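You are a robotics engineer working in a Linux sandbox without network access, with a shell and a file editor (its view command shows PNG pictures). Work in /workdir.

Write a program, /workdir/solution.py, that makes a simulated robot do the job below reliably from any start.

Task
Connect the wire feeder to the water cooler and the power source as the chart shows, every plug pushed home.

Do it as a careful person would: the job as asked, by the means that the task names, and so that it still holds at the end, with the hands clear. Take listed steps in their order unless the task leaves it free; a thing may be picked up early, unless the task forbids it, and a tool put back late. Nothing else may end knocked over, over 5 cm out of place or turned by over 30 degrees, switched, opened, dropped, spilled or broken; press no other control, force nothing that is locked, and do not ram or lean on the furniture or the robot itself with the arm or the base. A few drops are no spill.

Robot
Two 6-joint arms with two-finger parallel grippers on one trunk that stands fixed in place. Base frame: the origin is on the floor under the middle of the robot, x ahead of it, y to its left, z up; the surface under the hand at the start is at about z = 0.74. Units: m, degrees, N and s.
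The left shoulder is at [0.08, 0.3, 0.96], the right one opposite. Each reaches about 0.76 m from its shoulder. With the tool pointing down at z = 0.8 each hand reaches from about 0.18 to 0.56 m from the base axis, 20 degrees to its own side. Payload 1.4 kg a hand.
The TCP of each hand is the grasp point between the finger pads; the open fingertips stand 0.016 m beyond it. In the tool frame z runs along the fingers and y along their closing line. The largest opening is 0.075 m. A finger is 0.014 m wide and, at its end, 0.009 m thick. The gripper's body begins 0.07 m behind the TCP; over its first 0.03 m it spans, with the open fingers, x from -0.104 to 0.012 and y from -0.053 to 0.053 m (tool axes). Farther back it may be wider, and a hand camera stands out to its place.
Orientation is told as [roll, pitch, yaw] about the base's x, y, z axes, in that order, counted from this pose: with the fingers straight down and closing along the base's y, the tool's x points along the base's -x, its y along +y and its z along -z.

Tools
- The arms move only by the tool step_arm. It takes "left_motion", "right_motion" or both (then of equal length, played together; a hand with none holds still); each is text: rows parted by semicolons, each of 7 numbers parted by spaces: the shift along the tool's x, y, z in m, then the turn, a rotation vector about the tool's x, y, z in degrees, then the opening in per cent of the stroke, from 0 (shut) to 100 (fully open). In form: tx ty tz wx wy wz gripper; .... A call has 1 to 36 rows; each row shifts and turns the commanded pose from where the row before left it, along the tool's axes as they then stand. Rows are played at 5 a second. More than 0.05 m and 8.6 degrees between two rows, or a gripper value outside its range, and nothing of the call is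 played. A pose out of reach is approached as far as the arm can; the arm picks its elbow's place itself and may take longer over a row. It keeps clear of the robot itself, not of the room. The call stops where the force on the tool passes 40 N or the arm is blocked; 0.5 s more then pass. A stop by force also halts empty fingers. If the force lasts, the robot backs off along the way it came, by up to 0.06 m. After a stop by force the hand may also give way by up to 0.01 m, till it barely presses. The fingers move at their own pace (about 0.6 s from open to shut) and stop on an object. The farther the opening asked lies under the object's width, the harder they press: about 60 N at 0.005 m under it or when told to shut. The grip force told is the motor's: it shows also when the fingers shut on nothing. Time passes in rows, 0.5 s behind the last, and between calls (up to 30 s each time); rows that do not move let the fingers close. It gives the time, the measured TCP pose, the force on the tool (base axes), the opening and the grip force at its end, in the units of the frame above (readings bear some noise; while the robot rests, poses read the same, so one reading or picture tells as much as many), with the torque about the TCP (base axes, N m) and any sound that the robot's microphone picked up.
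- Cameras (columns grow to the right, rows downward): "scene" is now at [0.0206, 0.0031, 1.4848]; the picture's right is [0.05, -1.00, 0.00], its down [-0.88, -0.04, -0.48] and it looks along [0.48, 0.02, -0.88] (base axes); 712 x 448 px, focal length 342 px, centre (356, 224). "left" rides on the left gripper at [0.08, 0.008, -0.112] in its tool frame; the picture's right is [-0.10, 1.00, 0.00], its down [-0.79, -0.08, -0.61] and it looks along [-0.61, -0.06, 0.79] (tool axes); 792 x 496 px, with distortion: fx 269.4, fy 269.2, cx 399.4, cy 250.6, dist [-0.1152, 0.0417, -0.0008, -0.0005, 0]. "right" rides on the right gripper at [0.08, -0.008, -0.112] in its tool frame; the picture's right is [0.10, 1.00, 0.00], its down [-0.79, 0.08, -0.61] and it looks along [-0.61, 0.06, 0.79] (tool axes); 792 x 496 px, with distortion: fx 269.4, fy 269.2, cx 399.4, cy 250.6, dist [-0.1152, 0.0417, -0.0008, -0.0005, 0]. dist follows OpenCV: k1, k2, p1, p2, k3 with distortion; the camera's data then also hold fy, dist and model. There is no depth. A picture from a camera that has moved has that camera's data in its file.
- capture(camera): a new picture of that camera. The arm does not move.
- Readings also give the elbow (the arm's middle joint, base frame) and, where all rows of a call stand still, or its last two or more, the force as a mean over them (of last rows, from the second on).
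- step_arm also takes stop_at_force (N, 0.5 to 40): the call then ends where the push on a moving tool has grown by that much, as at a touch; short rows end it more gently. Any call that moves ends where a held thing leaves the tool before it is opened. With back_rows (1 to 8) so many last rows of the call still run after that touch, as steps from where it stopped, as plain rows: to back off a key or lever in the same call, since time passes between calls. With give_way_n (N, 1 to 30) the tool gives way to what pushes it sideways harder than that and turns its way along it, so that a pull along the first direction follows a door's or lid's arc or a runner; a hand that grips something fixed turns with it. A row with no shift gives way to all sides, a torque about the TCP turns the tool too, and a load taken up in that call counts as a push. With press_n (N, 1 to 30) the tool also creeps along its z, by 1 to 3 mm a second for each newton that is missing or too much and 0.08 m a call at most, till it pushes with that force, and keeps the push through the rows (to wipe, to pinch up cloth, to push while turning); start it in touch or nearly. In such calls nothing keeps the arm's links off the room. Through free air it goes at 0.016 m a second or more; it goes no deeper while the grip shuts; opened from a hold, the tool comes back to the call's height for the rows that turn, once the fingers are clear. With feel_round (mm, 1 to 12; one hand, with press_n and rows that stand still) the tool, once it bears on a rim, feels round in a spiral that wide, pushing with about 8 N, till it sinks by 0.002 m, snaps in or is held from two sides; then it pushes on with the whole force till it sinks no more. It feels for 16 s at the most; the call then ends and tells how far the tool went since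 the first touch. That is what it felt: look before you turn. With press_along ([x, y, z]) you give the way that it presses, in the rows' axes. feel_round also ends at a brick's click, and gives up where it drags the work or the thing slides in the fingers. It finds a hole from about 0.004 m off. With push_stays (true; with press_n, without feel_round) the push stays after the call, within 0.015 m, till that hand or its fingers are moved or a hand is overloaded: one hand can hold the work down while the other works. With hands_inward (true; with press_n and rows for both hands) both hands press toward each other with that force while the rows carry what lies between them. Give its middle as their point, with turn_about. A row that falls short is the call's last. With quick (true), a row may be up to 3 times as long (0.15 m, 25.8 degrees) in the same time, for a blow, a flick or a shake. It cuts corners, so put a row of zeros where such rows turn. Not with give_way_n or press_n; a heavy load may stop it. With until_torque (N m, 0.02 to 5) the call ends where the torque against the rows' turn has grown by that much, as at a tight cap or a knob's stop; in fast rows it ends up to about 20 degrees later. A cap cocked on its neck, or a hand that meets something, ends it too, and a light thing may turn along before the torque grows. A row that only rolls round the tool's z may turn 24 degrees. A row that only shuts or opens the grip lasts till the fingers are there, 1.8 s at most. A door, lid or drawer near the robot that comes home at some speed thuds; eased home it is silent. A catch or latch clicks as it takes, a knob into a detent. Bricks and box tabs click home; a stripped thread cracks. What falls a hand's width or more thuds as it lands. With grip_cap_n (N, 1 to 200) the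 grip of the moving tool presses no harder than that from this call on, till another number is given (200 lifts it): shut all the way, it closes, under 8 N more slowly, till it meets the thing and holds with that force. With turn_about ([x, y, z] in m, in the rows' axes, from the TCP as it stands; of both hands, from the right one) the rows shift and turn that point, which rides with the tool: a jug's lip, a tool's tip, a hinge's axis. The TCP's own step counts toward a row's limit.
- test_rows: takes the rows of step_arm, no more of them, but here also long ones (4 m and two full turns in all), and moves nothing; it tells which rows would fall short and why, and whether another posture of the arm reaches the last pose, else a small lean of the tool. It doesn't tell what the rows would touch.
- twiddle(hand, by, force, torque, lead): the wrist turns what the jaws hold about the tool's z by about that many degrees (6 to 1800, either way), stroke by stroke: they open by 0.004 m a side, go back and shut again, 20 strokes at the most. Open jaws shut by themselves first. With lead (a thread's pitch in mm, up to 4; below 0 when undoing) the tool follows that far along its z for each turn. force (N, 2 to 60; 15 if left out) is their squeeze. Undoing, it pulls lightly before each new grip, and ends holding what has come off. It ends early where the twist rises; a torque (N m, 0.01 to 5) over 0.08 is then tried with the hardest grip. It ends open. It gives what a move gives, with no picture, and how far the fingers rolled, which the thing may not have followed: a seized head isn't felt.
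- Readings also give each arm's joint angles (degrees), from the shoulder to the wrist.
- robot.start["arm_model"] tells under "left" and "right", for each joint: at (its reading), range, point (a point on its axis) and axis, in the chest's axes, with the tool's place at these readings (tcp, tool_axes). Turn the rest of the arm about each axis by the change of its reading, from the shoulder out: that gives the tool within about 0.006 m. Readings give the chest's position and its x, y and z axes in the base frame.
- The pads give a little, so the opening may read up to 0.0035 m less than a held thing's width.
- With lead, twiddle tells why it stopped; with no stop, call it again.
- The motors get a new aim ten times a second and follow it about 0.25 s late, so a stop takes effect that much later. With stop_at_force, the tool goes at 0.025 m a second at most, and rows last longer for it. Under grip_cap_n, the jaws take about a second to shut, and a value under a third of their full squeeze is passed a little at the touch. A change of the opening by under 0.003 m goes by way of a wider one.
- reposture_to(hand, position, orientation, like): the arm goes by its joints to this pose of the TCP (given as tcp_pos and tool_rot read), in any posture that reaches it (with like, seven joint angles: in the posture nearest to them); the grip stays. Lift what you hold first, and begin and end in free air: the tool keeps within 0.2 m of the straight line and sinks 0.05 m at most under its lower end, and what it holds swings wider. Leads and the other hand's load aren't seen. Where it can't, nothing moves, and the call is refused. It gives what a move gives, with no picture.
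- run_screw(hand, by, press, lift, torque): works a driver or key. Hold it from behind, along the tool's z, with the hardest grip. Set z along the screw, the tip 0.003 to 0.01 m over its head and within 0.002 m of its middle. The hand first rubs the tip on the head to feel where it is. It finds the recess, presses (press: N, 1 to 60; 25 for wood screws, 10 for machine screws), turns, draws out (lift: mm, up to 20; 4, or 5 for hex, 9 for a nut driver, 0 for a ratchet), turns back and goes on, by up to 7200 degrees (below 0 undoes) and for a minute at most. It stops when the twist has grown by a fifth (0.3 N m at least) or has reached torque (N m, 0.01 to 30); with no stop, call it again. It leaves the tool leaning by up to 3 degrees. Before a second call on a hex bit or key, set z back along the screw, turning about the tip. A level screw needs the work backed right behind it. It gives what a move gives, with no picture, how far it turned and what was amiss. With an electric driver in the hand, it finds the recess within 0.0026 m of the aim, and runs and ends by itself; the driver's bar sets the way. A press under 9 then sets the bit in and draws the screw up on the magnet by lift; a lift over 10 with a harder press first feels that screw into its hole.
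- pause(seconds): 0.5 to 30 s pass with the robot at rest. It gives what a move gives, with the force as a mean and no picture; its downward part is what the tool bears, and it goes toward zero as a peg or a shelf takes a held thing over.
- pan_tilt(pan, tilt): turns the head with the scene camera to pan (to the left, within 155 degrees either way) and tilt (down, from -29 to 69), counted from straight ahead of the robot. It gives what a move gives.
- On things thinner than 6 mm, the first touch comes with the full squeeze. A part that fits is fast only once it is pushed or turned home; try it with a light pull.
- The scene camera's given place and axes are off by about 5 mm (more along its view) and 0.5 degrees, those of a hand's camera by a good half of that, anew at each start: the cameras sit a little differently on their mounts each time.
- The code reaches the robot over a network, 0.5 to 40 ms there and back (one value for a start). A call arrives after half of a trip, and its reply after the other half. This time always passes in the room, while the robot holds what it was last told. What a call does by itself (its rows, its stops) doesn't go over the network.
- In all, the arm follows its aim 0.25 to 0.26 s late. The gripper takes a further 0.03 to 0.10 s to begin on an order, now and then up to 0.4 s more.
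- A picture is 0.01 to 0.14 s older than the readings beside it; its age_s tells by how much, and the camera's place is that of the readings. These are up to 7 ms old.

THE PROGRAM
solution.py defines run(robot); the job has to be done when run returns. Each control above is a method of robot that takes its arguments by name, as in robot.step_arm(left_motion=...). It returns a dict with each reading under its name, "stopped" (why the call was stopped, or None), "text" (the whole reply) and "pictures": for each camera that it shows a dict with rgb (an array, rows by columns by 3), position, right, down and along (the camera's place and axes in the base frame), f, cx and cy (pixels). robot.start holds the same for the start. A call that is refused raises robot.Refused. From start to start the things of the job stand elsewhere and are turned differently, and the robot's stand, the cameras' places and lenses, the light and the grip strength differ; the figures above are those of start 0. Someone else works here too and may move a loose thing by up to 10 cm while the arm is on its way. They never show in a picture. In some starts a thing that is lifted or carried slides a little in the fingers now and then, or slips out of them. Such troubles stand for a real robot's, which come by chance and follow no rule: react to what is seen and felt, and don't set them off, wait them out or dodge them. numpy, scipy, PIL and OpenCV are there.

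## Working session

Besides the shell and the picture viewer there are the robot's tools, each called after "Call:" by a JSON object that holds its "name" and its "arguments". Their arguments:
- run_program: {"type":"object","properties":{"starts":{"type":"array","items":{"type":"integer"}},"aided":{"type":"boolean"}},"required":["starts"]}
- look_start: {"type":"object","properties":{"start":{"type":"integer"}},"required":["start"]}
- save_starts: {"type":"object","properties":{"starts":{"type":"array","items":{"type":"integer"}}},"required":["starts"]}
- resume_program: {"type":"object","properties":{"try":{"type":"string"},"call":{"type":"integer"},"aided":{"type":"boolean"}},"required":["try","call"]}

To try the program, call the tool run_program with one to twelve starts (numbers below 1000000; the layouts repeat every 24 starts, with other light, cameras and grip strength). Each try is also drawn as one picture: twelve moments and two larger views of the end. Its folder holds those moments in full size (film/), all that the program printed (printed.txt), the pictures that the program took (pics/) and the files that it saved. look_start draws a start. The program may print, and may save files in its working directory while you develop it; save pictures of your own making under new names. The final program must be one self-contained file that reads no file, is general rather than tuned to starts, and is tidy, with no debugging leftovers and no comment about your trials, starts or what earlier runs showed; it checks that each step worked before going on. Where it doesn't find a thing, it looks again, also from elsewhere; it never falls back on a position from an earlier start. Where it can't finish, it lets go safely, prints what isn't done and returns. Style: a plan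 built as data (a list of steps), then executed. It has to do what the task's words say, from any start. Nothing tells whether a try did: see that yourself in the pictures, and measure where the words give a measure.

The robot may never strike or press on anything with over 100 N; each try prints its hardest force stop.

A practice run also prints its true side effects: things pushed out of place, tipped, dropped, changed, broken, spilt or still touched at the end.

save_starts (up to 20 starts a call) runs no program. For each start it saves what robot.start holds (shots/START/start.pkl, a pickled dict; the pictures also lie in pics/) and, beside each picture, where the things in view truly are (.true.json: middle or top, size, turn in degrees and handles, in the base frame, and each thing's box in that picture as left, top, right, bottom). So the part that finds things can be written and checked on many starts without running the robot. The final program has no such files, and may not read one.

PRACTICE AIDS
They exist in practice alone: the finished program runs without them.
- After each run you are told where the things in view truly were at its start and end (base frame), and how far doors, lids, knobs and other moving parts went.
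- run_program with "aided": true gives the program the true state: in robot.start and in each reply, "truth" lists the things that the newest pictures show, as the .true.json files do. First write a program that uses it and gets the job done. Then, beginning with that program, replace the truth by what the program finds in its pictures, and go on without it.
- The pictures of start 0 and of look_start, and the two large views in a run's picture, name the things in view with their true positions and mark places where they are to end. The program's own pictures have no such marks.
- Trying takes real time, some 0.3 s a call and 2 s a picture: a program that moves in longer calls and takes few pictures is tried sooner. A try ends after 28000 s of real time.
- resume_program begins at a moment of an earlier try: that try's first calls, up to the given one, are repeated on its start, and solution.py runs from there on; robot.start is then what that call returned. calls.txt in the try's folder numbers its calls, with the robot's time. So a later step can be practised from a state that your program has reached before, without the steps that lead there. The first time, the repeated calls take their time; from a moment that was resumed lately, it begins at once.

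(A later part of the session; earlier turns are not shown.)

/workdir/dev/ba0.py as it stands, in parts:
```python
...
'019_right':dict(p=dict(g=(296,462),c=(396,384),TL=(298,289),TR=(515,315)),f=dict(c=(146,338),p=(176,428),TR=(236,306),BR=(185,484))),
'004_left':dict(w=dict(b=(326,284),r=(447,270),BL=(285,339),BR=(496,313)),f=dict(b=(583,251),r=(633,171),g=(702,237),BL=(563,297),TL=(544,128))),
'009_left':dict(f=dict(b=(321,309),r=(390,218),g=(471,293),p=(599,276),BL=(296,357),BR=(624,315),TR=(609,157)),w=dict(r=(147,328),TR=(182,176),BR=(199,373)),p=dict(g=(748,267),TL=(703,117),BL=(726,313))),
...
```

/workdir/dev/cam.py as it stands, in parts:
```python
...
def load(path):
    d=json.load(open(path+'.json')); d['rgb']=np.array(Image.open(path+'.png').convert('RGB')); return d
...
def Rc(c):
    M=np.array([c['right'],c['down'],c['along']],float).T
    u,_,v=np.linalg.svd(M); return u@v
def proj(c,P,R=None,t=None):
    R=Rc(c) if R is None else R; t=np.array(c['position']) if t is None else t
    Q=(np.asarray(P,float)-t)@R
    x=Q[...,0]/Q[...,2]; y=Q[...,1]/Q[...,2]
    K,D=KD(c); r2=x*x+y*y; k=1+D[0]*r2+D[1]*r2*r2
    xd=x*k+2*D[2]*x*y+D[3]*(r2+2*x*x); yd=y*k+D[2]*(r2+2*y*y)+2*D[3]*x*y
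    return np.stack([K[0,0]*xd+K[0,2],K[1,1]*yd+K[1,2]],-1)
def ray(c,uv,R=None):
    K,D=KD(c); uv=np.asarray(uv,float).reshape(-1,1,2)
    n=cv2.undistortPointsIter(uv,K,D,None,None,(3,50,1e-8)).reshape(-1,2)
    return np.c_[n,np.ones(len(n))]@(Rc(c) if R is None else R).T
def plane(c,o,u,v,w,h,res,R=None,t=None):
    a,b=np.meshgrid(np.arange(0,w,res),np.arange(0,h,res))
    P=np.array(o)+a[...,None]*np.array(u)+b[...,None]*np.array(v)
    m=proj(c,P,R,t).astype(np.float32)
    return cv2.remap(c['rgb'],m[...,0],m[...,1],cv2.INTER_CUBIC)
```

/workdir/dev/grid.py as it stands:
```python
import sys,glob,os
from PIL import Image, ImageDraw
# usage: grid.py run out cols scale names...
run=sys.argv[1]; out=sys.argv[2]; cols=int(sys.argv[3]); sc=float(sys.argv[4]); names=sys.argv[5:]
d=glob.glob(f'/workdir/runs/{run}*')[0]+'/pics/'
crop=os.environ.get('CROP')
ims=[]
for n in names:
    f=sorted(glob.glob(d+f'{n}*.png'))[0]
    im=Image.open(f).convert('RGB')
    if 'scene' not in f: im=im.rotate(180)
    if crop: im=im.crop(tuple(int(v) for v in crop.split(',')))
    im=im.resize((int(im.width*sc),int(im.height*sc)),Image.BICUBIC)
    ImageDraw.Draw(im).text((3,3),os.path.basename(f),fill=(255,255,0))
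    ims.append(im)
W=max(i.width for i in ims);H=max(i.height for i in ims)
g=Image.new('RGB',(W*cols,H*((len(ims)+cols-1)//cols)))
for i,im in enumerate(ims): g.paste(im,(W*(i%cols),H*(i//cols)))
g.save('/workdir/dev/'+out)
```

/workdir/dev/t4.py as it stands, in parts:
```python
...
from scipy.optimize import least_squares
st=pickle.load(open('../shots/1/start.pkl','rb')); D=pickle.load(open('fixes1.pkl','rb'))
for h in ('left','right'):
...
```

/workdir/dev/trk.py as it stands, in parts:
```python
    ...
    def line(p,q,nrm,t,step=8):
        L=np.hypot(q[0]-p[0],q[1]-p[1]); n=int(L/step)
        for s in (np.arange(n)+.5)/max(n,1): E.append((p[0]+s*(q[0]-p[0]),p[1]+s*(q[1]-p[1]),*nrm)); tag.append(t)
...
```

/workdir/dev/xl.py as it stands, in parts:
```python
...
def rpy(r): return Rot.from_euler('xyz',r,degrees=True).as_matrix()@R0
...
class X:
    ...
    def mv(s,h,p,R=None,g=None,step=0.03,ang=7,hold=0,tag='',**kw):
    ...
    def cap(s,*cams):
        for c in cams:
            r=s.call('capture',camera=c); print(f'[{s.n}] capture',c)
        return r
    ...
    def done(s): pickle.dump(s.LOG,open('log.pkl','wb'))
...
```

```bash
cd /workdir; cat > dev/f0.py <<'E'
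import sys; sys.path.insert(0,'dev')
from cam import *
import pickle
for h in ('left','right'):
    ims=[];Ks=[]
    for s in range(24):
        c=pickle.load(open(f'shots/{s}/start.pkl','rb'))['pictures'][h]
        ims.append(c['rgb'].astype(np.float32)); Ks.append([c['f'],c['fy'],c['cx'],c['cy'],*c['dist'],*c['rgb'].shape[:2]])
    print(np.round(np.array(Ks)[:6],4))
    m=np.mean(ims,0)
    Image.fromarray(np.clip(m*1.5,0,255).astype(np.uint8)).save(f'dev/mean_{h}.png')
a=[Image.open('dev/mean_left.png'),Image.open('dev/mean_right.png'),Image.open('shots/7/pics/000_left.png'),Image.open('shots/7/pics/000_right.png')]
g=Image.new('RGB',(1584,992))
for i,im in enumerate(a): g.paste(im,(792*(i%2),496*(i//2)))
g.save('dev/g.png')
E
python3 dev/f0.py
```

```text
[[ 2.694e+02  2.692e+02  3.994e+02  2.506e+02 -1.152e-01  4.170e-02
  -8.000e-04 -5.000e-04  0.000e+00  4.960e+02  7.920e+02]
 [ 2.694e+02  2.692e+02  3.994e+02  2.506e+02 -1.152e-01  4.170e-02
  -8.000e-04 -5.000e-04  0.000e+00  4.960e+02  7.920e+02]
 [ 2.694e+02  2.692e+02  3.994e+02  2.506e+02 -1.152e-01  4.170e-02
  -8.000e-04 -5.000e-04  0.000e+00  4.960e+02  7.920e+02]
 [ 2.694e+02  2.692e+02  3.994e+02  2.506e+02 -1.152e-01  4.170e-02
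  -8.000e-04 -5.000e-04  0.000e+00  4.960e+02  7.920e+02]
 [ 2.694e+02  2.692e+02  3.994e+02  2.506e+02 -1.152e-01  4.170e-02
  -8.000e-04 -5.000e-04  0.000e+00  4.960e+02  7.920e+02]
 [ 2.694e+02  2.692e+02  3.994e+02  2.506e+02 -1.152e-01  4.170e-02
  -8.000e-04 -5.000e-04  0.000e+00  4.960e+02  7.920e+02]]
[[ 2.694e+02  2.692e+02  3.994e+02  2.506e+02 -1.152e-01  4.170e-02
  -8.000e-04 -5.000e-04  0.000e+00  4.960e+02  7.920e+02]
 [ 2.694e+02  2.692e+02  3.994e+02  2.506e+02 -1.152e-01  4.170e-02
  -8.000e-04 -5.000e-04  0.000e+00  4.960e+02  7.920e+02]
 [ 2.694e+02  2.692e+02  3.994e+02  2.506e+02 -1.152e-01  4.170e-02
  -8.000e-04 -5.000e-04  0.000e+00  4.960e+02  7.920e+02]
 [ 2.694e+02  2.692e+02  3.994e+02  2.506e+02 -1.152e-01  4.170e-02
  -8.000e-04 -5.000e-04  0.000e+00  4.960e+02  7.920e+02]
 [ 2.694e+02  2.692e+02  3.994e+02  2.506e+02 -1.152e-01  4.170e-02
  -8.000e-04 -5.000e-04  0.000e+00  4.960e+02  7.920e+02]
 [ 2.694e+02  2.692e+02  3.994e+02  2.506e+02 -1.152e-01  4.170e-02
  -8.000e-04 -5.000e-04  0.000e+00  4.960e+02  7.920e+02]]
```

View /workdir/dev/g.png

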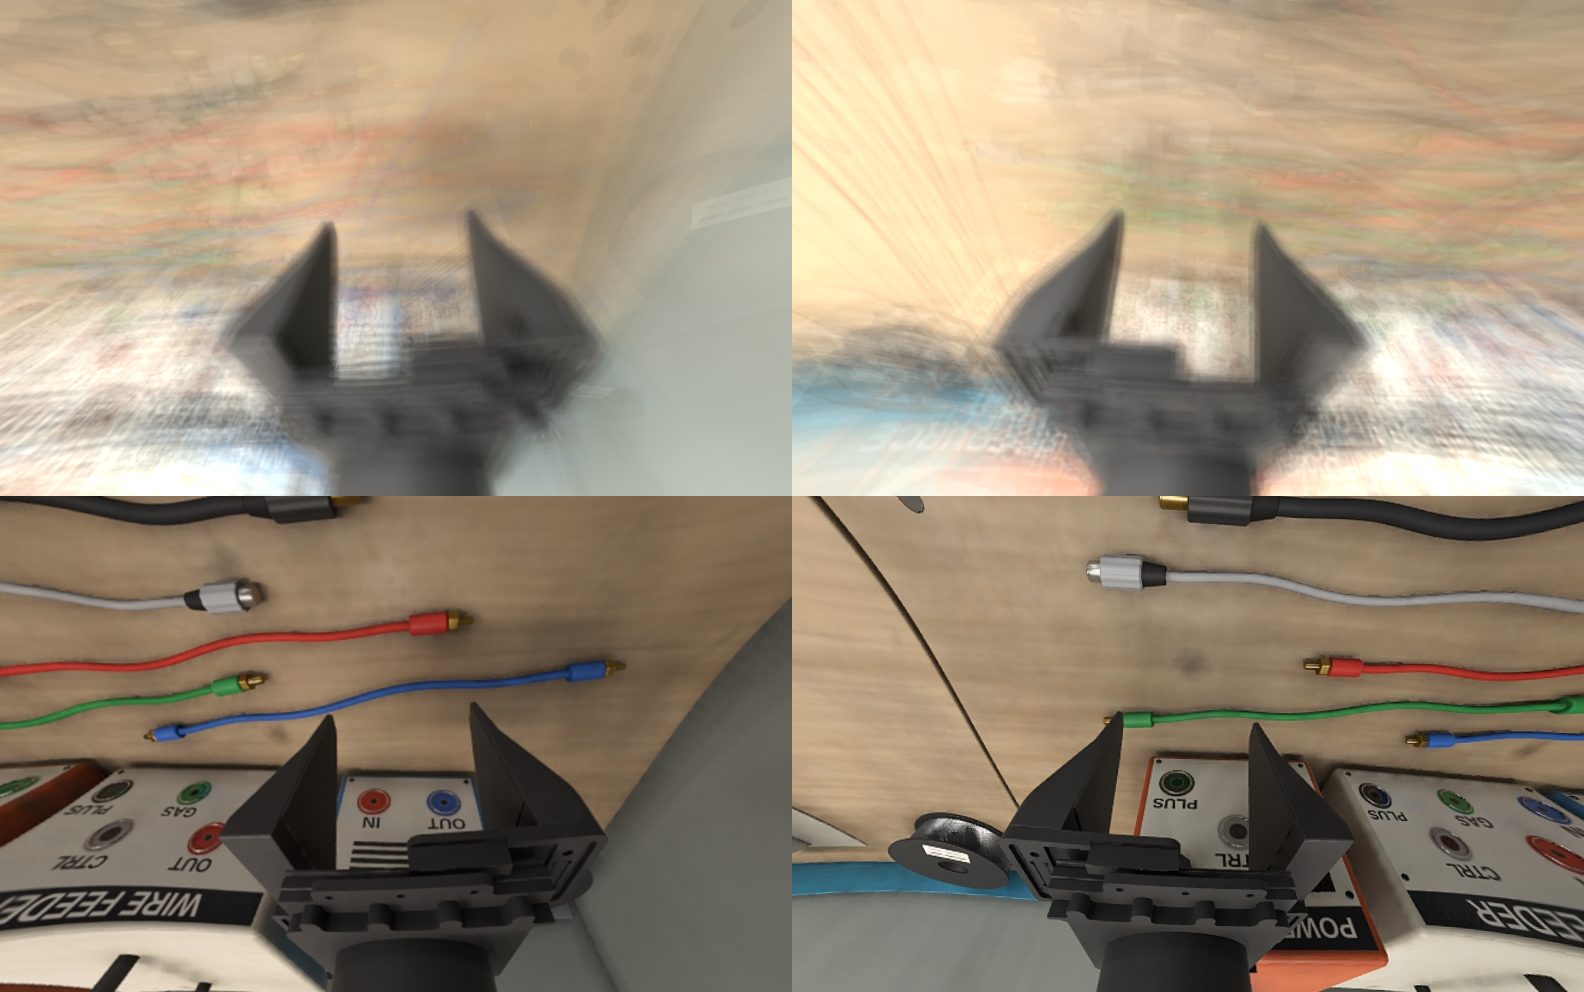

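```bash
cd /workdir; cat > dev/zoom.py <<'E'
import sys,cv2,numpy as np
from PIL import Image
def zoom(im,l,t,r,b,sc,gain=1.0,step=20):
    z=cv2.resize(im[t:b,l:r],None,fx=sc,fy=sc,interpolation=cv2.INTER_CUBIC).astype(np.float32)
    z=(255*np.clip(z*gain/255,0,1)**0.7).astype(np.uint8)
    for u in range(-(-l//step)*step,r,step):
        x=int((u-l+.5)*sc); cv2.line(z,(x,0),(x,8),(255,255,0),1); cv2.putText(z,str(u),(x-12,20),0,0.35,(255,255,0),1)
    for v in range(-(-t//step)*step,b,step):
        y=int((v-t+.5)*sc); cv2.line(z,(0,y),(8,y),(255,255,0),1); cv2.putText(z,str(v),(10,y+4),0,0.35,(255,255,0),1)
    return z
E
python3 - <<'E'
import sys; sys.path.insert(0,'dev')
from zoom import *
a=np.array(Image.open('runs/011_start1/pics/002_left.png').convert('RGB'))
b=np.array(Image.open('runs/011_start1/pics/014_left.png').convert('RGB'))
Image.fromarray(np.vstack([zoom(a,210,195,610,440,3.5,1.3),zoom(b,210,195,610,440,3.5,1.3)])).save('dev/g.png')
E
```

```text
(no output)
```

View /workdir/dev/g.png

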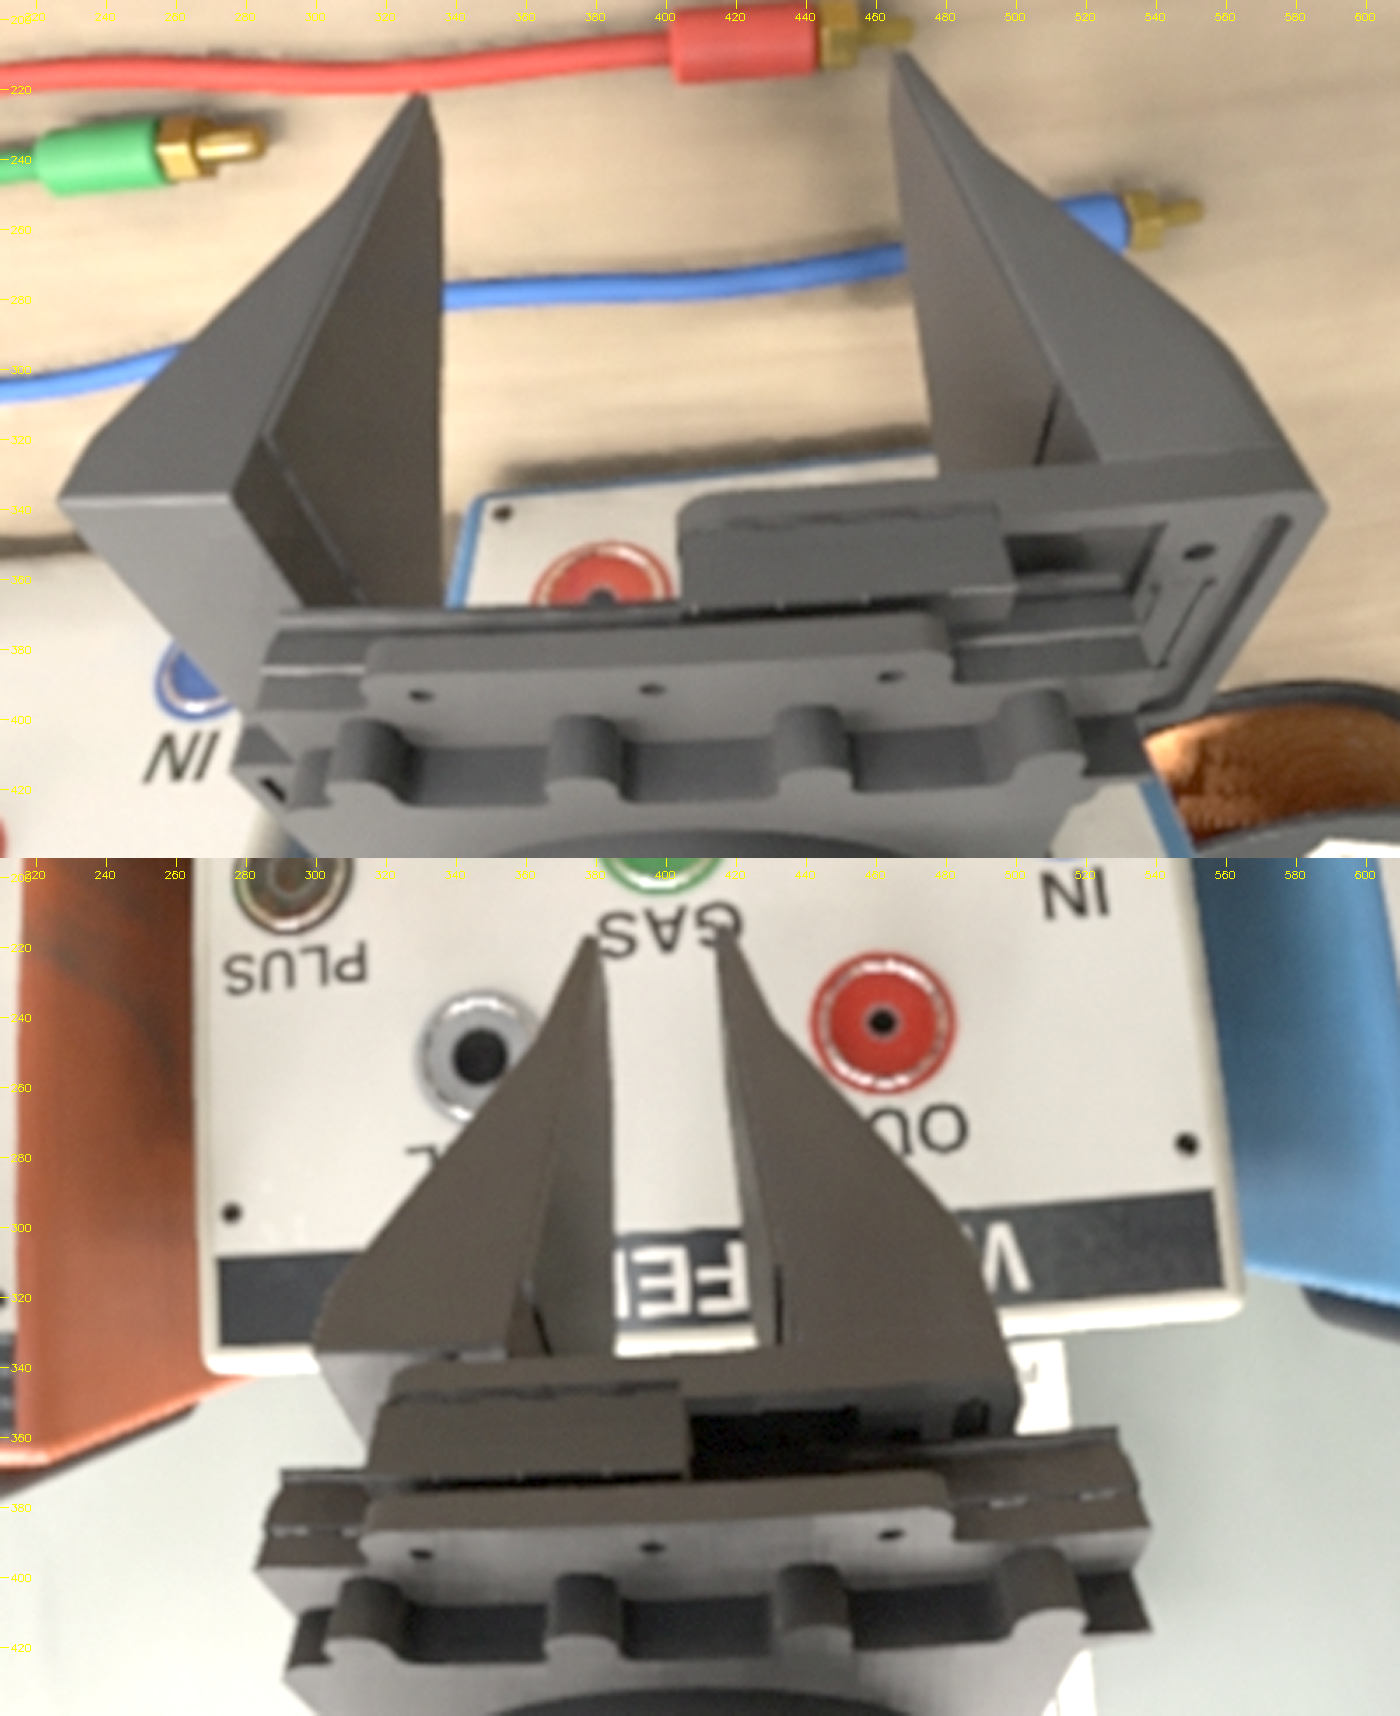

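```bash
cd /workdir; cat > dev/f1.py <<'E'
import sys; sys.path.insert(0,'dev')
from cam import *
from xl import rpy
import pickle
from scipy.spatial.transform import Rotation as Rot
from scipy.optimize import least_squares
S=[pickle.load(open(f'shots/{s}/start.pkl','rb')) for s in range(24)]
M={}
for h in('left','right'):
    T=[];Rs=[]
    for s in S:
        c=s['pictures'][h]; R=rpy(s[h+'_tool_rot']); T.append(R.T@(np.array(c['position'])-s[h+'_tcp_pos'])); Rs.append(R.T@Rc(c))
    T=np.array(T); Rm=Rot.from_matrix(Rs).mean(); M[h]=(T.mean(0),Rm.as_matrix())
    print(h,T.mean(0),T.std(0),np.round(Rm.as_matrix().T,4),np.degrees((Rot.from_matrix(Rs)*Rm.inv()).as_rotvec().std(0)))
c=S[1]['pictures']['left']; t,R=M['left']
pairs={'tipin-':((332.5,221.5),(381,217),-1),'kink-':((305,254),(362,249),-1),'sh-':((237,319),(308,312),-1),'base-':((226.5,337),(299,334),-1),
'tipin+':((464.5,210),(415,213.5),1),'kink+':((492,237),(433,243),1),'sh+':((553,286),(483,298),1),'base+':((589,340),(501,348),1)}
for k,(a,b,sg) in pairs.items():
    f=lambda P:np.r_[proj(c,P+[0,sg*0.03755,0],R,t)-a,proj(c,P+[0,sg*0.00895,0],R,t)-b]
    o=least_squares(f,np.zeros(3)); print(k,np.round(o.x*1e3,1),np.round(o.fun,1))
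for k,uv,sg in [('in',(335,235),-1),('in',(336,250),-1),('in',(336.5,300),-1),('in',(336.5,365),-1),('in',(464.5,228),1),('in',(470,275),1),('in',(478,329),1)]:
    d=ray(c,uv,R)[0]; print(uv,np.round((t+d*(sg*0.03755-t[1])/d[1])*1e3,1))
pickle.dump(M,open('dev/mount.pkl','wb'))
# tip separation
for h in('left','right'):
    out=[]
    for s in S:
        I=cv2.GaussianBlur(s['pictures'][h]['rgb'][...,0].astype(np.float32),(0,0),0.6)
        row=[]
        for v in(250,):
            g=np.gradient(np.log(I[v-3:v+4].mean(0)+10))
            a=(320,350,452,485) if h=='left' else (310,345,452,480)
            l=a[0]+np.argmax(g[a[0]:a[1]]); r=a[2]+np.argmin(g[a[2]:a[3]]); row+=[r-l]
        out+=row
    print(h,np.array(out))
E
python3 dev/f1.py
```

```text
left [ 0.08009196  0.00791989 -0.11286453] [0.0004352  0.00037748 0.00026944] [[-9.750e-02  9.952e-01 -1.000e-04]
 [-7.872e-01 -7.720e-02 -6.118e-01]
 [-6.089e-01 -5.960e-02  7.910e-01]] [0.03851666 0.05681238 0.06390961]
right [ 0.08007425 -0.00771748 -0.11162331] [0.00063626 0.00073446 0.00016052] [[ 9.720e-02  9.953e-01 -1.000e-04]
 [-7.871e-01  7.680e-02 -6.121e-01]
 [-6.092e-01  5.960e-02  7.908e-01]] [0.04564658 0.05652317 0.05779483]
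tipin- [ 2.4 -1.3 20.8] [-0.  -0.1  0.   0.1]
kink- [  3.9  -8.6 -10.5] [-0.  -0.3  0.   0.2]
sh- [  6.8 -23.6 -51. ] [-0.1 -2.   0.1  1.9]
base- [  3.7 -26.3 -57.6] [-0.  -0.4  0.   0.4]
tipin+ [ 1.3  0.3 23.2] [-0.  -0.2  0.   0.2]
kink+ [ 2.7  7.7 -7.8] [ 0.1  0.7 -0.1 -0.7]
sh+ [ -1.1  24.2 -40.4] [ 0.3  3.  -0.2 -3. ]
base+ [  2.4  23.7 -66.5] [-0. -0.  0.  0.]
(335, 235) [ -3.2 -37.6  14.8]
(336, 250) [ -9.9 -37.6   9.3]
(336.5, 300) [-27.7 -37.6 -13. ]
(336.5, 365) [-47.2 -37.6 -41.1]
(464.5, 228) [-8.5 37.6 19. ]
(470, 275) [-26.4  37.6  -2.1]
(478, 329) [-40.8  37.6 -28.5]
left [138 130 140 131 134 129 130 136 138 132 139 133 114 130 134 135 115 135
 137 137 130 134 135 134]
right [129 137 140 131 140 136 133 128 130 129 134 140 137 134 138 134 134 132
 139 129 135 127 137 134]
```

```bash
cd /workdir; python3 - <<'E'
import sys; sys.path.insert(0,'dev')
import pickle,numpy as np,json
from xl import rpy
from cam import *
for s in range(24):
    S=pickle.load(open(f'shots/{s}/start.pkl','rb')); m=S['arm_model']['left']
    T=json.load(open(f'shots/{s}/pics/000_scene.true.json')); T=T.get('things',T)
    b={t['name']:t for t in T if 'size' in t}
    print(s,S['chest position'],m['point'][0],S['head pan, tilt'],S['left_tcp_pos'],S['right_tcp_pos'][2],S['pictures']['scene']['f'],[ (b[k]['centre'],b[k]['yaw']) if k in b else None for k in('water cooler','wire feeder','power source')])
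L=pickle.load(open('runs/011_start1/log.pkl','rb'))
last=None
import glob
for n,name,kw,r in L:
    if name=='step_arm': last=r
    if name=='capture' and kw['camera']!='scene':
        h=kw['camera']; 
        f=sorted(glob.glob(f'runs/011_start1/pics/*_{h}.json'))
        cs=[json.load(open(x)) for x in f]; c=min(cs,key=lambda c:np.linalg.norm(np.array(c['position'])-(last[h+'_tcp_pos']+rpy(last[h+'_tool_rot'])@[0.08,0,-0.112])))
        R=rpy(last[h+'_tool_rot']); print(h,np.round(R.T@(np.array(c['position'])-last[h+'_tcp_pos'])*1e3,1),list(r.keys()))
E
```

```text
0 [-0.0, -0.0002, 0.96] [0.06, 0.3, -0.0409] [2.7, 61.4] [0.3071, 0.2997, 0.8851] 0.8842 342.1 [([0.56, 0.3, 0.861], -90.0), None, None]
1 [0.0, 0.0001, 0.96] [0.06, 0.3, -0.0409] [-2.8, 58.4] [0.3059, 0.3005, 0.8864] 0.8839 302.1 [([0.61, 0.25, 0.861], -90.0), None, None]
2 [0.0, 0.0001, 0.96] [0.06, 0.3, -0.0409] [-8.4, 55.8] [0.3995, 0.3006, 0.8845] 0.8842 322.8 [([0.602, 0.133, 0.861], -89.0), None, None]
3 [0.0, -0.0001, 0.9602] [0.06, 0.3, -0.0409] [0.8, 58.2] [0.3077, 0.3009, 0.8845] 0.8841 286.4 [([0.61, 0.25, 0.861], -90.0), None, None]
4 [0.0, -0.0001, 0.9601] [0.06, 0.3, -0.0409] [-18.3, 64.9] [0.3994, 0.2998, 0.8849] 0.8845 296.7 [([0.66, 0.2, 0.861], -90.0), None, None]
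5 [-0.0001, 0.0001, 0.9601] [0.06, 0.3, -0.0409] [-10.5, 58.8] [0.308, 0.3006, 0.8845] 0.8843 329.8 [([0.607, 0.188, 0.861], -91.0), None, None]
6 [0.0, 0.0, 0.9601] [0.06, 0.3, -0.0409] [10.4, 58.7] [0.3063, 0.3003, 0.8875] 0.8841 362.9 [([0.594, 0.341, 0.861], -89.0), None, None]
7 [0.0, 0.0001, 0.9599] [0.06, 0.3, -0.0409] [8.2, 50.8] [0.3992, 0.2998, 0.8853] 0.8844 326.6 [([0.679, 0.292, 0.861], -93.0), None, None]
8 [-0.0002, 0.0001, 0.9598] [0.06, 0.3, -0.0409] [-6.1, 57.6] [0.3993, 0.3004, 0.8851] 0.8843 318.8 [([0.658, 0.29, 0.861], -86.0), None, None]
9 [-0.0002, 0.0001, 0.9601] [0.06, 0.3, -0.0409] [2.3, 58.4] [0.3075, 0.3009, 0.8845] 0.8843 339.7 [([0.61, 0.25, 0.861], -90.0), None, None]
10 [0.0001, 0.0001, 0.9601] [0.06, 0.3, -0.0409] [-7.1, 52.8] [0.3984, 0.2992, 0.8859] 0.8847 312.5 [([0.66, 0.2, 0.861], -90.0), None, None]
11 [-0.0, -0.0001, 0.9601] [0.06, 0.3, -0.0409] [-18.9, 60.4] [0.4003, 0.3004, 0.8848] 0.8842 292.6 [([0.66, 0.2, 0.861], -90.0), None, None]
12 [0.0001, 0.0001, 0.9599] [0.06, 0.3, -0.0409] [27.6, 59.5] [0.1597, 0.5391, 0.9741] 0.8845 362.4 [([0.356, 0.615, 0.861], -44.0), ([0.538, 0.443, 0.861], -45.0), None]
13 [0.0, 0.0001, 0.96] [0.06, 0.3, -0.0409] [5.7, 57.5] [0.3997, 0.2991, 0.8855] 0.8842 275.9 [([0.646, 0.283, 0.861], -88.0), None, None]
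14 [0.0001, -0.0001, 0.9601] [0.06, 0.3, -0.0409] [-6.1, 59.3] [0.3078, 0.2994, 0.8849] 0.8841 320.3 [([0.568, 0.288, 0.861], -90.0), None, None]
15 [0.0001, -0.0001, 0.9601] [0.06, 0.3, -0.0409] [-3.4, 55.7] [0.3995, 0.3006, 0.8853] 0.8843 356.5 [None, None, ([0.668, -0.339, 0.871], -87.0)]
16 [-0.0001, 0.0, 0.9601] [0.06, 0.3, -0.0409] [0.1, 55.9] [0.3993, 0.3002, 0.8842] 0.8841 363.4 [([0.664, 0.189, 0.861], -90.0), None, None]
17 [-0.0001, 0.0002, 0.9602] [0.06, 0.3, -0.0409] [1.0, 63.5] [0.3078, 0.2993, 0.8848] 0.8841 290.8 [None, None, ([0.67, -0.333, 0.871], -105.0)]
18 [-0.0002, -0.0, 0.96] [0.06, 0.3, -0.0409] [-0.8, 57.3] [0.3082, 0.3004, 0.8846] 0.8841 309.0 [([0.61, 0.2, 0.861], -90.0), None, None]
19 [0.0001, -0.0, 0.9599] [0.06, 0.3, -0.0409] [12.0, 53.6] [0.3085, 0.2993, 0.8849] 0.8845 301.3 [None, None, ([0.656, -0.194, 0.871], -91.0)]
20 [0.0, -0.0002, 0.9601] [0.06, 0.3, -0.0409] [1.3, 57.4] [0.3081, 0.3006, 0.8846] 0.8839 276.0 [([0.607, 0.186, 0.861], -88.0), None, None]
21 [-0.0001, 0.0001, 0.9602] [0.06, 0.3, -0.0409] [-13.4, 59.5] [0.3996, 0.3005, 0.8845] 0.8839 352.5 [([0.644, 0.187, 0.861], -90.0), None, None]
22 [-0.0, 0.0, 0.96] [0.06, 0.3, -0.0409] [13.6, 59.4] [0.3081, 0.3002, 0.8842] 0.8837 271.9 [([0.554, 0.294, 0.861], -91.0), None, None]
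23 [-0.0, 0.0001, 0.9601] [0.06, 0.3, -0.0409] [-9.2, 50.4] [0.399, 0.3006, 0.8855] 0.8847 339.5 [([0.66, 0.15, 0.861], -90.0), None, None]
left [  80.4    7.2 -113. ] ['stopped', 'text', 'taken']
left [  80.4    7.4 -112.8] ['stopped', 'text', 'taken']
left [  80.7    6.9 -112.8] ['stopped', 'text', 'taken']
right [  79.8   -7.  -111.3] ['stopped', 'text', 'taken']
left [  79.3    7.3 -112.5] ['stopped', 'text', 'taken']
right [  79.9   -7.  -111.6] ['stopped', 'text', 'taken']
left [  79.2    7.5 -112.7] ['stopped', 'text', 'taken']
left [  79.2    7.5 -112.7] ['stopped', 'text', 'taken']
left [  79.1    7.4 -112.6] ['stopped', 'text', 'taken']
left [  76.2    5.4 -110.4] ['stopped', 'text', 'taken']
left [  79.1    7.2 -112.3] ['stopped', 'text', 'taken']
left [  79.2    7.3 -113. ] ['stopped', 'text', 'taken']
left [  79.4    7.3 -112.7] ['stopped', 'text', 'taken']
```

```bash
cd /workdir; cat > solution.py <<'E'
import sys; sys.path.insert(0,'/workdir/dev')
from xl import *
def run(robot):
    x=X(robot); h='left'
    x.mv(h,[0.30,0.30,1.0])
    x.mv('right',[0.32,-0.25,1.02],rpy([0,-40,40]))
    x.mv('right',[0.36,-0.08,1.04],rpy([0,-70,80]))
    x.mv(h,[0.33,0.17,0.99],rpy([0,0,-25]),g=45,hold=2); x.cap('right','scene')
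    x.mv('right',[0.36,-0.02,1.06],rpy([0,-75,80]),hold=2); x.cap('right')
    x.mv(h,[0.33,0.17,0.99],rpy([0,0,-100]),hold=2); x.cap('right','scene')
    x.mv(h,[0.33,0.17,0.99],rpy([0,0,0]))
    x.mv(h,[0.33,0.17,0.99],rpy([0,0,70]),hold=2); x.cap('right','scene')
    x.mv(h,[0.33,0.30,0.99],rpy([0,0,0]),hold=2); x.cap('right','scene')
    x.done()
E
```

```text
(no output)
```

Call:
{"name": "run_program", "arguments": {"starts": [1]}}

```text
start 1: the program ran to its end; ended at 22 s after 18 calls; force stops 0; side effects: none; picture: runs/012_start1/film.png
truly, at the start (base frame, m): blue hose middle [0.431, 0.104, 0.746]; blue plug middle [0.42, 0.352, 0.749], turned -179.0 degrees; blue plug middle [0.441, -0.144, 0.749], turned 178.0 degrees; red hose middle [0.346, 0.027, 0.746]; red plug middle [0.358, 0.274, 0.749], turned 175.0 degrees; red plug middle [0.334, -0.221, 0.749], turned 176.0 degrees; green hose middle [0.359, -0.133, 0.746]; green plug middle [0.366, 0.115, 0.749], turned 8.0 degrees; green plug middle [0.351, -0.382, 0.749], turned 178.0 degrees; grey lead middle [0.301, -0.054, 0.746]; grey plug middle [0.305, 0.197, 0.752], turned 180.0 degrees; grey plug middle [0.301, -0.305, 0.752], turned 0.0 degrees; black lead middle [0.235, 0.0, 0.748]; black plug middle [0.241, 0.26, 0.753], turned -2.0 degrees; black plug middle [0.229, -0.261, 0.753], turned 179.0 degrees; water cooler middle [0.61, 0.25, 0.861], turned -90.0 degrees
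truly, at the end (base frame, m): blue hose middle [0.431, 0.104, 0.746]; blue plug middle [0.42, 0.352, 0.749], turned -179.0 degrees; blue plug middle [0.441, -0.144, 0.749], turned 178.0 degrees; red hose middle [0.346, 0.027, 0.746]; red plug middle [0.358, 0.274, 0.749], turned 175.0 degrees; red plug middle [0.334, -0.221, 0.749], turned 176.0 degrees; green hose middle [0.359, -0.133, 0.746]; green plug middle [0.366, 0.115, 0.749], turned 8.0 degrees; green plug middle [0.351, -0.382, 0.749], turned 178.0 degrees; grey lead middle [0.301, -0.054, 0.746]; grey plug middle [0.305, 0.197, 0.752], turned 180.0 degrees; grey plug middle [0.301, -0.305, 0.752], turned 0.0 degrees; black lead middle [0.235, 0.0, 0.748]; black plug middle [0.241, 0.26, 0.753], turned -2.0 degrees; black plug middle [0.229, -0.261, 0.753], turned 179.0 degrees; water cooler middle [0.61, 0.25, 0.861], turned -90.0 degrees
[1]  t=1.4 left p=[0.3008, 0.2996, 0.9981] rot=[0.2, 0.6, -0.1] err=[ 0.8 -0.4 -1.9] F=[0.6, 1.0, -1.8] T=[0.03, -0.04, -0.01] open=0.0751 gf=0.1 stop=None
[2]  t=3.7 right p=[0.3185, -0.25, 1.0195] rot=[0.0, -40.1, 40.0] err=[-1.5  0.  -0.5] F=[0.8, 1.3, -1.0] T=[-0.04, 0.01, -0.03] open=0.075 gf=0.1 stop=None
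[3]  t=5.8 right p=[0.3583, -0.0809, 1.0402] rot=[-0.1, -69.8, 80.0] err=[-1.7 -0.9  0.2] F=[1.0, -0.6, 0.7] T=[-0.05, 0.04, 0.01] open=0.075 gf=0.0 stop=None
[4]  t=7.7 left p=[0.3293, 0.1702, 0.9887] rot=[-0.3, -0.2, -24.9] err=[-0.7  0.2 -1.3] F=[-1.3, 0.9, -0.9] T=[0.0, -0.03, 0.0] open=0.0335 gf=0.0 stop=None
[5] capture right
[6] capture scene
[7]  t=9.3 right p=[0.3591, -0.0209, 1.0609] rot=[1.3, -75.0, 79.0] err=[-0.9 -0.9  0.9] F=[-1.9, -1.2, -0.8] T=[-0.03, 0.04, 0.02] open=0.075 gf=0.1 stop=None
[8] capture right
[9]  t=12.4 left p=[0.3309, 0.1697, 0.9898] rot=[0.0, 0.0, -99.8] err=[ 0.9 -0.3 -0.2] F=[1.7, -1.1, 0.3] T=[0.0, 0.01, 0.02] open=0.0335 gf=0.1 stop=None
[10] capture right
[11] capture scene
[12]  t=16.1 left p=[0.3297, 0.1697, 0.9892] rot=[0.1, 0.1, -0.3] err=[-0.3 -0.3 -0.8] F=[0.0, -0.1, -1.3] T=[0.0, 0.0, -0.05] open=0.0335 gf=0.1 stop=None
[13]  t=19.2 left p=[0.3297, 0.1702, 0.9892] rot=[0.2, -0.2, 69.7] err=[-0.3  0.2 -0.8] F=[1.8, -1.3, 0.5] T=[-0.03, 0.01, 0.0] open=0.0335 gf=0.0 stop=None
[14] capture right
[15] capture scene
[16]  t=22.3 left p=[0.3303, 0.3, 0.9902] rot=[0.1, -0.1, 0.3] err=[0.3 0.  0.2] F=[0.0, -0.4, 0.2] T=[0.0, -0.01, -0.01] open=0.0335 gf=0.0 stop=None
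[17] capture right
[18] capture scene
```

```bash
cd /workdir; ls runs/012_start1/pics/*.png | xargs -n1 basename | tr '\n' ' '; python3 dev/grid.py 012 g.png 2 1 $(ls runs/012_start1/pics/*_right.png | xargs -n1 basename | sed 's/.png//' | tail -5) $(ls runs/012_start1/pics/*_scene.png | xargs -n1 basename | sed 's/.png//' | tail -1)
```

```text
000_left.png 000_right.png 000_scene.png 006_right.png 007_scene.png 009_right.png 011_right.png 012_scene.png 016_right.png 017_scene.png 019_right.png 020_scene.png 
```

View /workdir/dev/g.png

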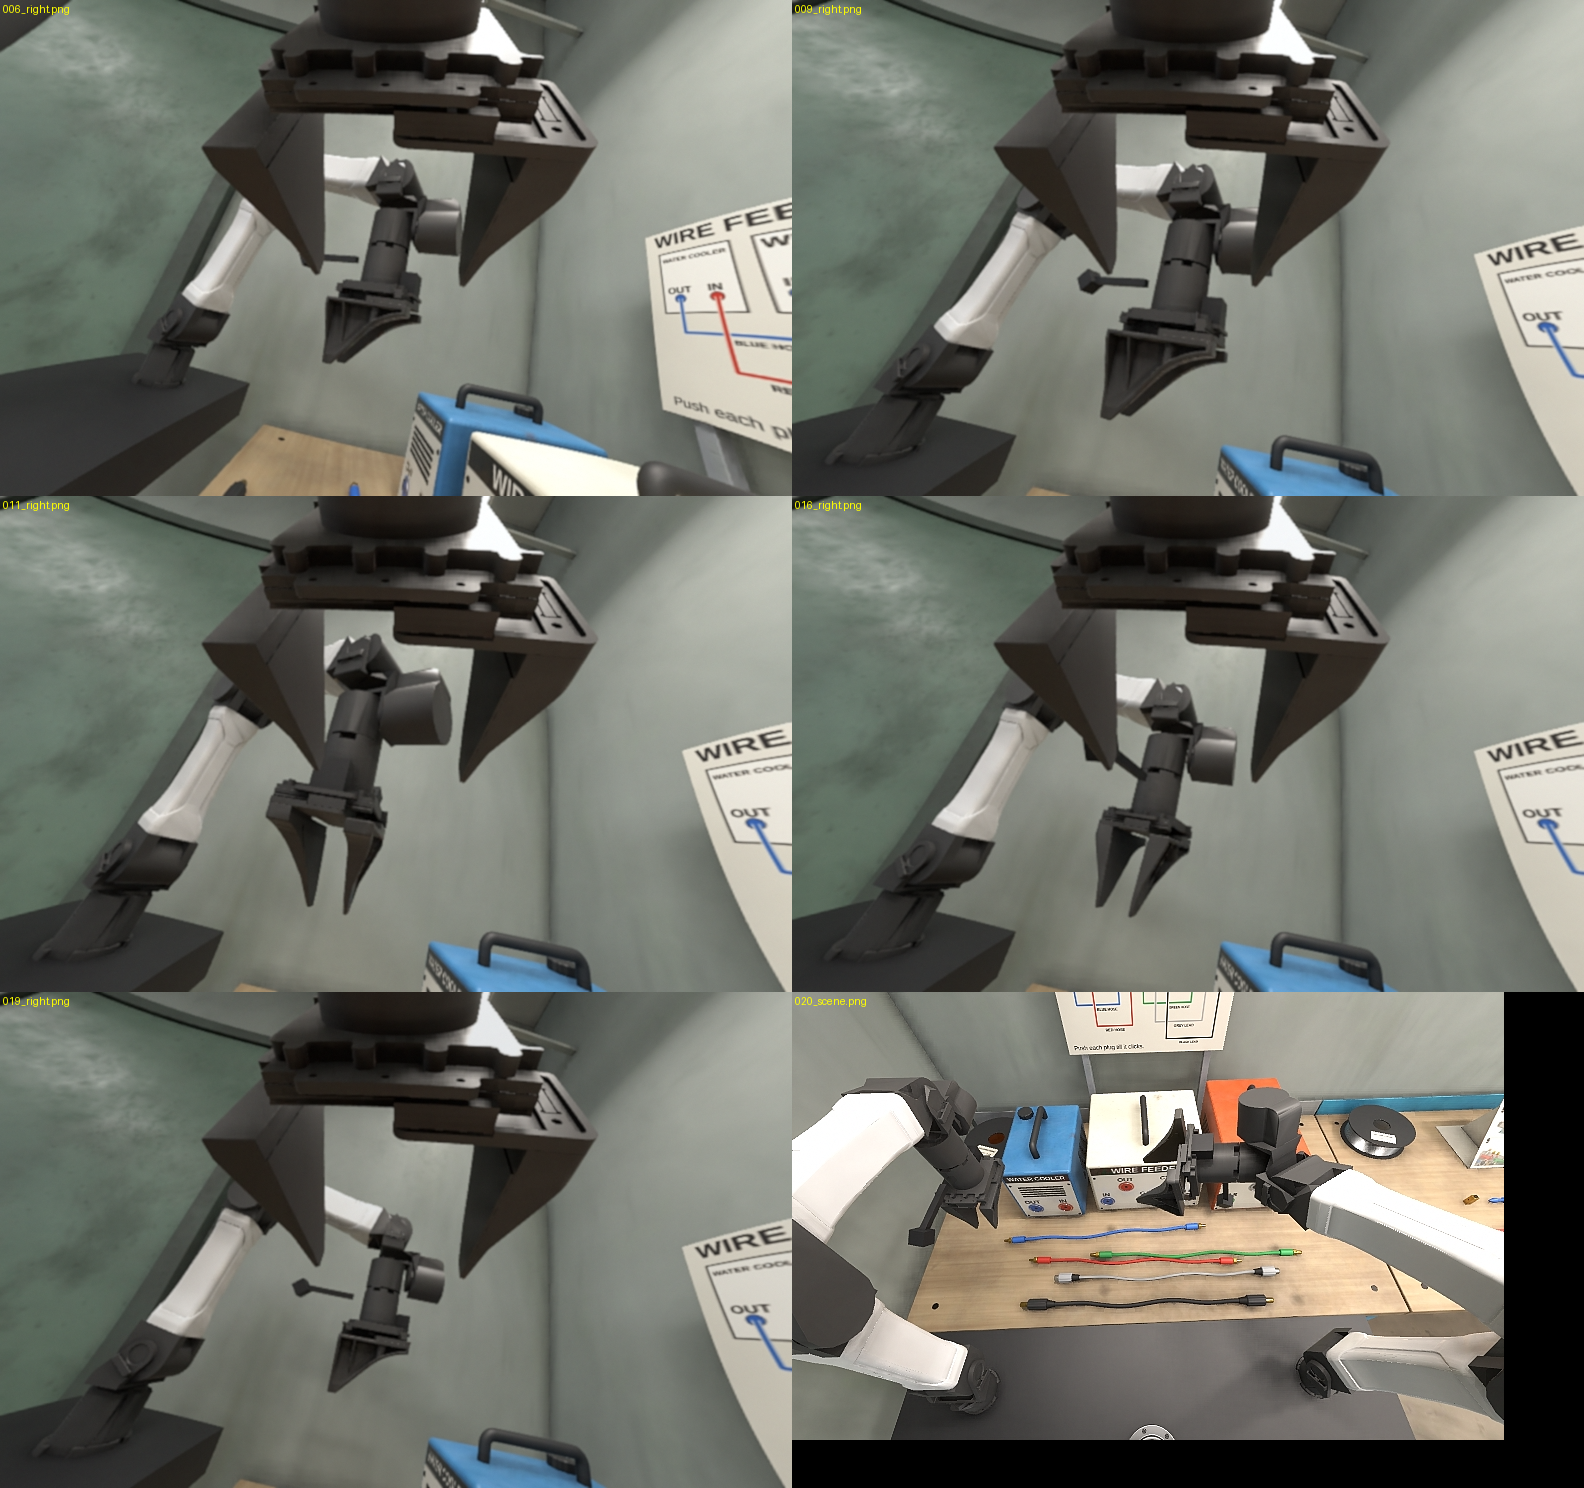

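```bash
cd /workdir; cat > dev/f2.py <<'E'
import sys; sys.path.insert(0,'dev')
from cam import *; from kin import *; from xl import rpy
import pickle
S=pickle.load(open('shots/1/start.pkl','rb')); K={h:Kin(S['arm_model'][h]) for h in('left','right')}
dq={'left':np.array([0.8,0,0.6,-3.9,2.2,-1.1]),'right':np.array([0.9,0.1,1.9,-8.5,1.4,-2.0])}
L={n:r for n,_,_,r in pickle.load(open('runs/012_start1/log.pkl','rb'))}
M=pickle.load(open('dev/mount.pkl','rb'))
out=[]
for call,pic,ax in((7,'009_right',0),(16,'019_right',0)):
    r=L[call]; c=load(f'runs/012_start1/pics/{pic}')
    p,R=K['right'].fk(q6(r,'right')+dq['right'])[:2]; t=p+R@M['right'][0]; Rc_=R@M['right'][1]
    p,R=K['left'].fk(q6(r,'left')+dq['left'])[:2]
    res=0.0005
    im=plane(c,p+R@[0.2,0,-0.32],-R[:,0],R[:,2],0.39,0.37,res,Rc_,t)
    im=(255*(im/255.)**0.6).astype(np.uint8)
    for x in range(200,-190,-20):
        u=int((200-x)/0.5); cv2.line(im,(u,0),(u,im.shape[0]),(255,255,0) if x==0 else (90,160,255),1) if x%100==0 else cv2.line(im,(u,0),(u,8),(255,255,0),1); cv2.putText(im,str(x),(u-12,20),0,0.33,(255,255,0),1)
    for z in range(-320,50,20):
        v=int((z+320)/0.5); cv2.line(im,(0,v),(im.shape[1],v),(255,255,0) if z==0 else (90,160,255),1) if z%100==0 else 0; cv2.putText(im,str(z),(2,v+4),0,0.33,(255,255,0),1)
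    for x,z in((-44.1,-166.2),(-44.1,-240.3),(80,-112),(5,17),(-104,-70),(-104,-100),(12,-70),(12,-100)): cv2.circle(im,(int((200-x)*2),int((z+320)*2)),3,(255,0,0),-1)
    out.append(im)
Image.fromarray(np.hstack(out)).save('dev/g.png')
E
python3 dev/f2.py
```

```text
(no output)
```

View /workdir/dev/g.png

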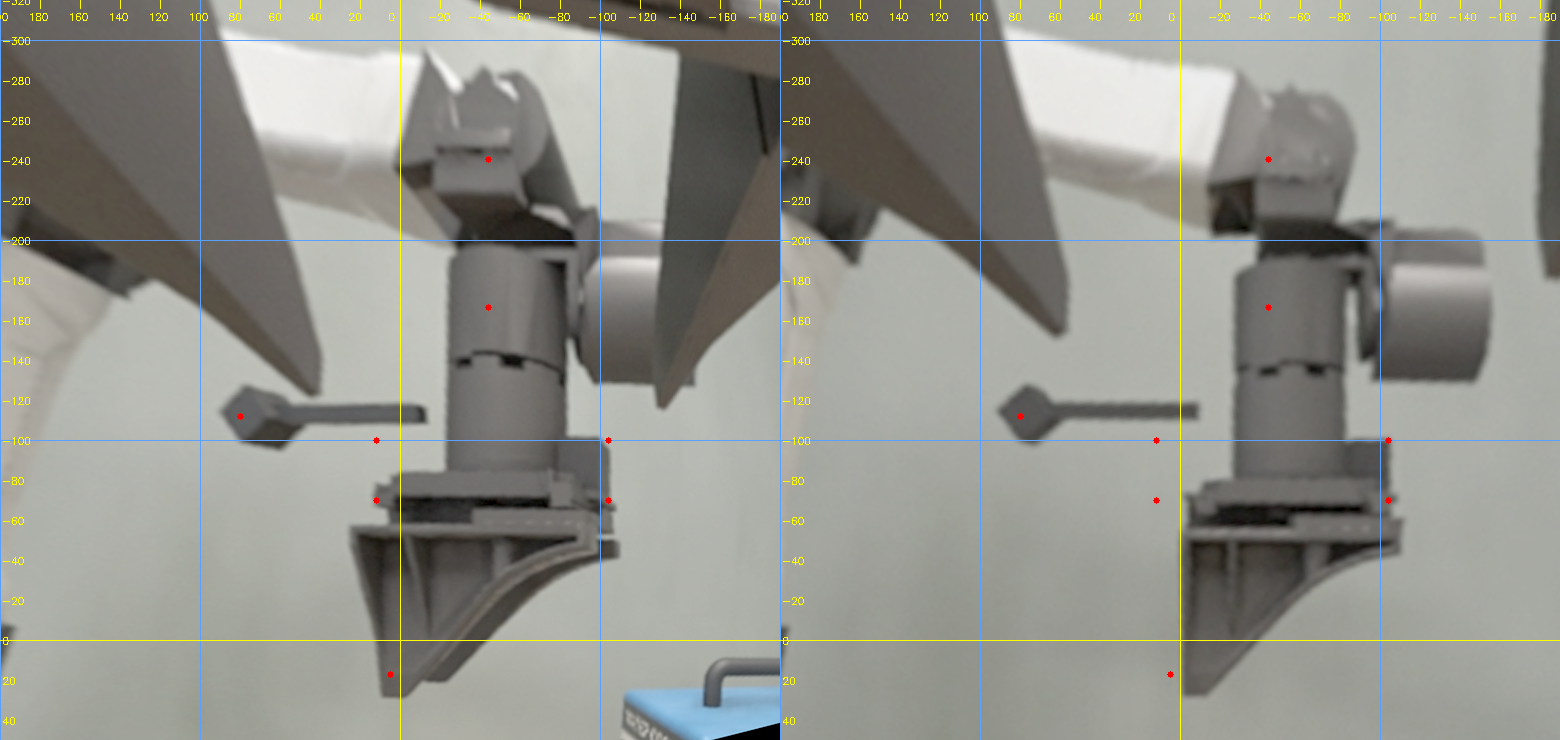

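```bash
cd /workdir; cat > dev/f3.py <<'E'
import sys; sys.path.insert(0,'dev')
from cam import *; from kin import *; from xl import rpy
import pickle
S=pickle.load(open('shots/1/start.pkl','rb')); K={h:Kin(S['arm_model'][h]) for h in('left','right')}
dq={'left':np.array([0.8,0,0.6,-3.9,2.2,-1.1])}
L={n:r for n,_,_,r in pickle.load(open('runs/011_start1/log.pkl','rb'))}
M=pickle.load(open('dev/mount.pkl','rb'))
out=[]
for call,pic,P in((1,'002_left',(0.358,0.274,0.749)),(1,'002_left',(0.305,0.197,0.752)),(1,'002_left',(0.241,0.26,0.753)),(3,'004_left',(0.241,0.26,0.753)),(5,'006_left',(0.305,0.197,0.752)),(5,'006_left',(0.241,0.26,0.753))):
    r=L[call]; c=load(f'runs/011_start1/pics/{pic}')
    p,R=K['left'].fk(q6(r,'left')+dq['left'])[:2]; t=p+R@M['left'][0]+[0,0,0.004]; Rc_=R@M['left'][1]
    im=plane(c,np.array(P)+[0.03,0.065,0],[0,-1,0],[-1,0,0],0.13,0.06,0.0001667,Rc_,t)
    im=(255*(im/255.)**0.6).astype(np.uint8)
    for x in range(0,130,10):
        u=int(x*6); cv2.line(im,(u,0),(u,12),(255,255,0),1); cv2.putText(im,str(x),(u-8,24),0,0.35,(255,255,0),1)
    out.append(im)
Image.fromarray(np.vstack([np.hstack(out[i:i+2]) for i in(0,2,4)])).save('dev/g.png')
E
python3 dev/f3.py
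```

```text
(no output)
```

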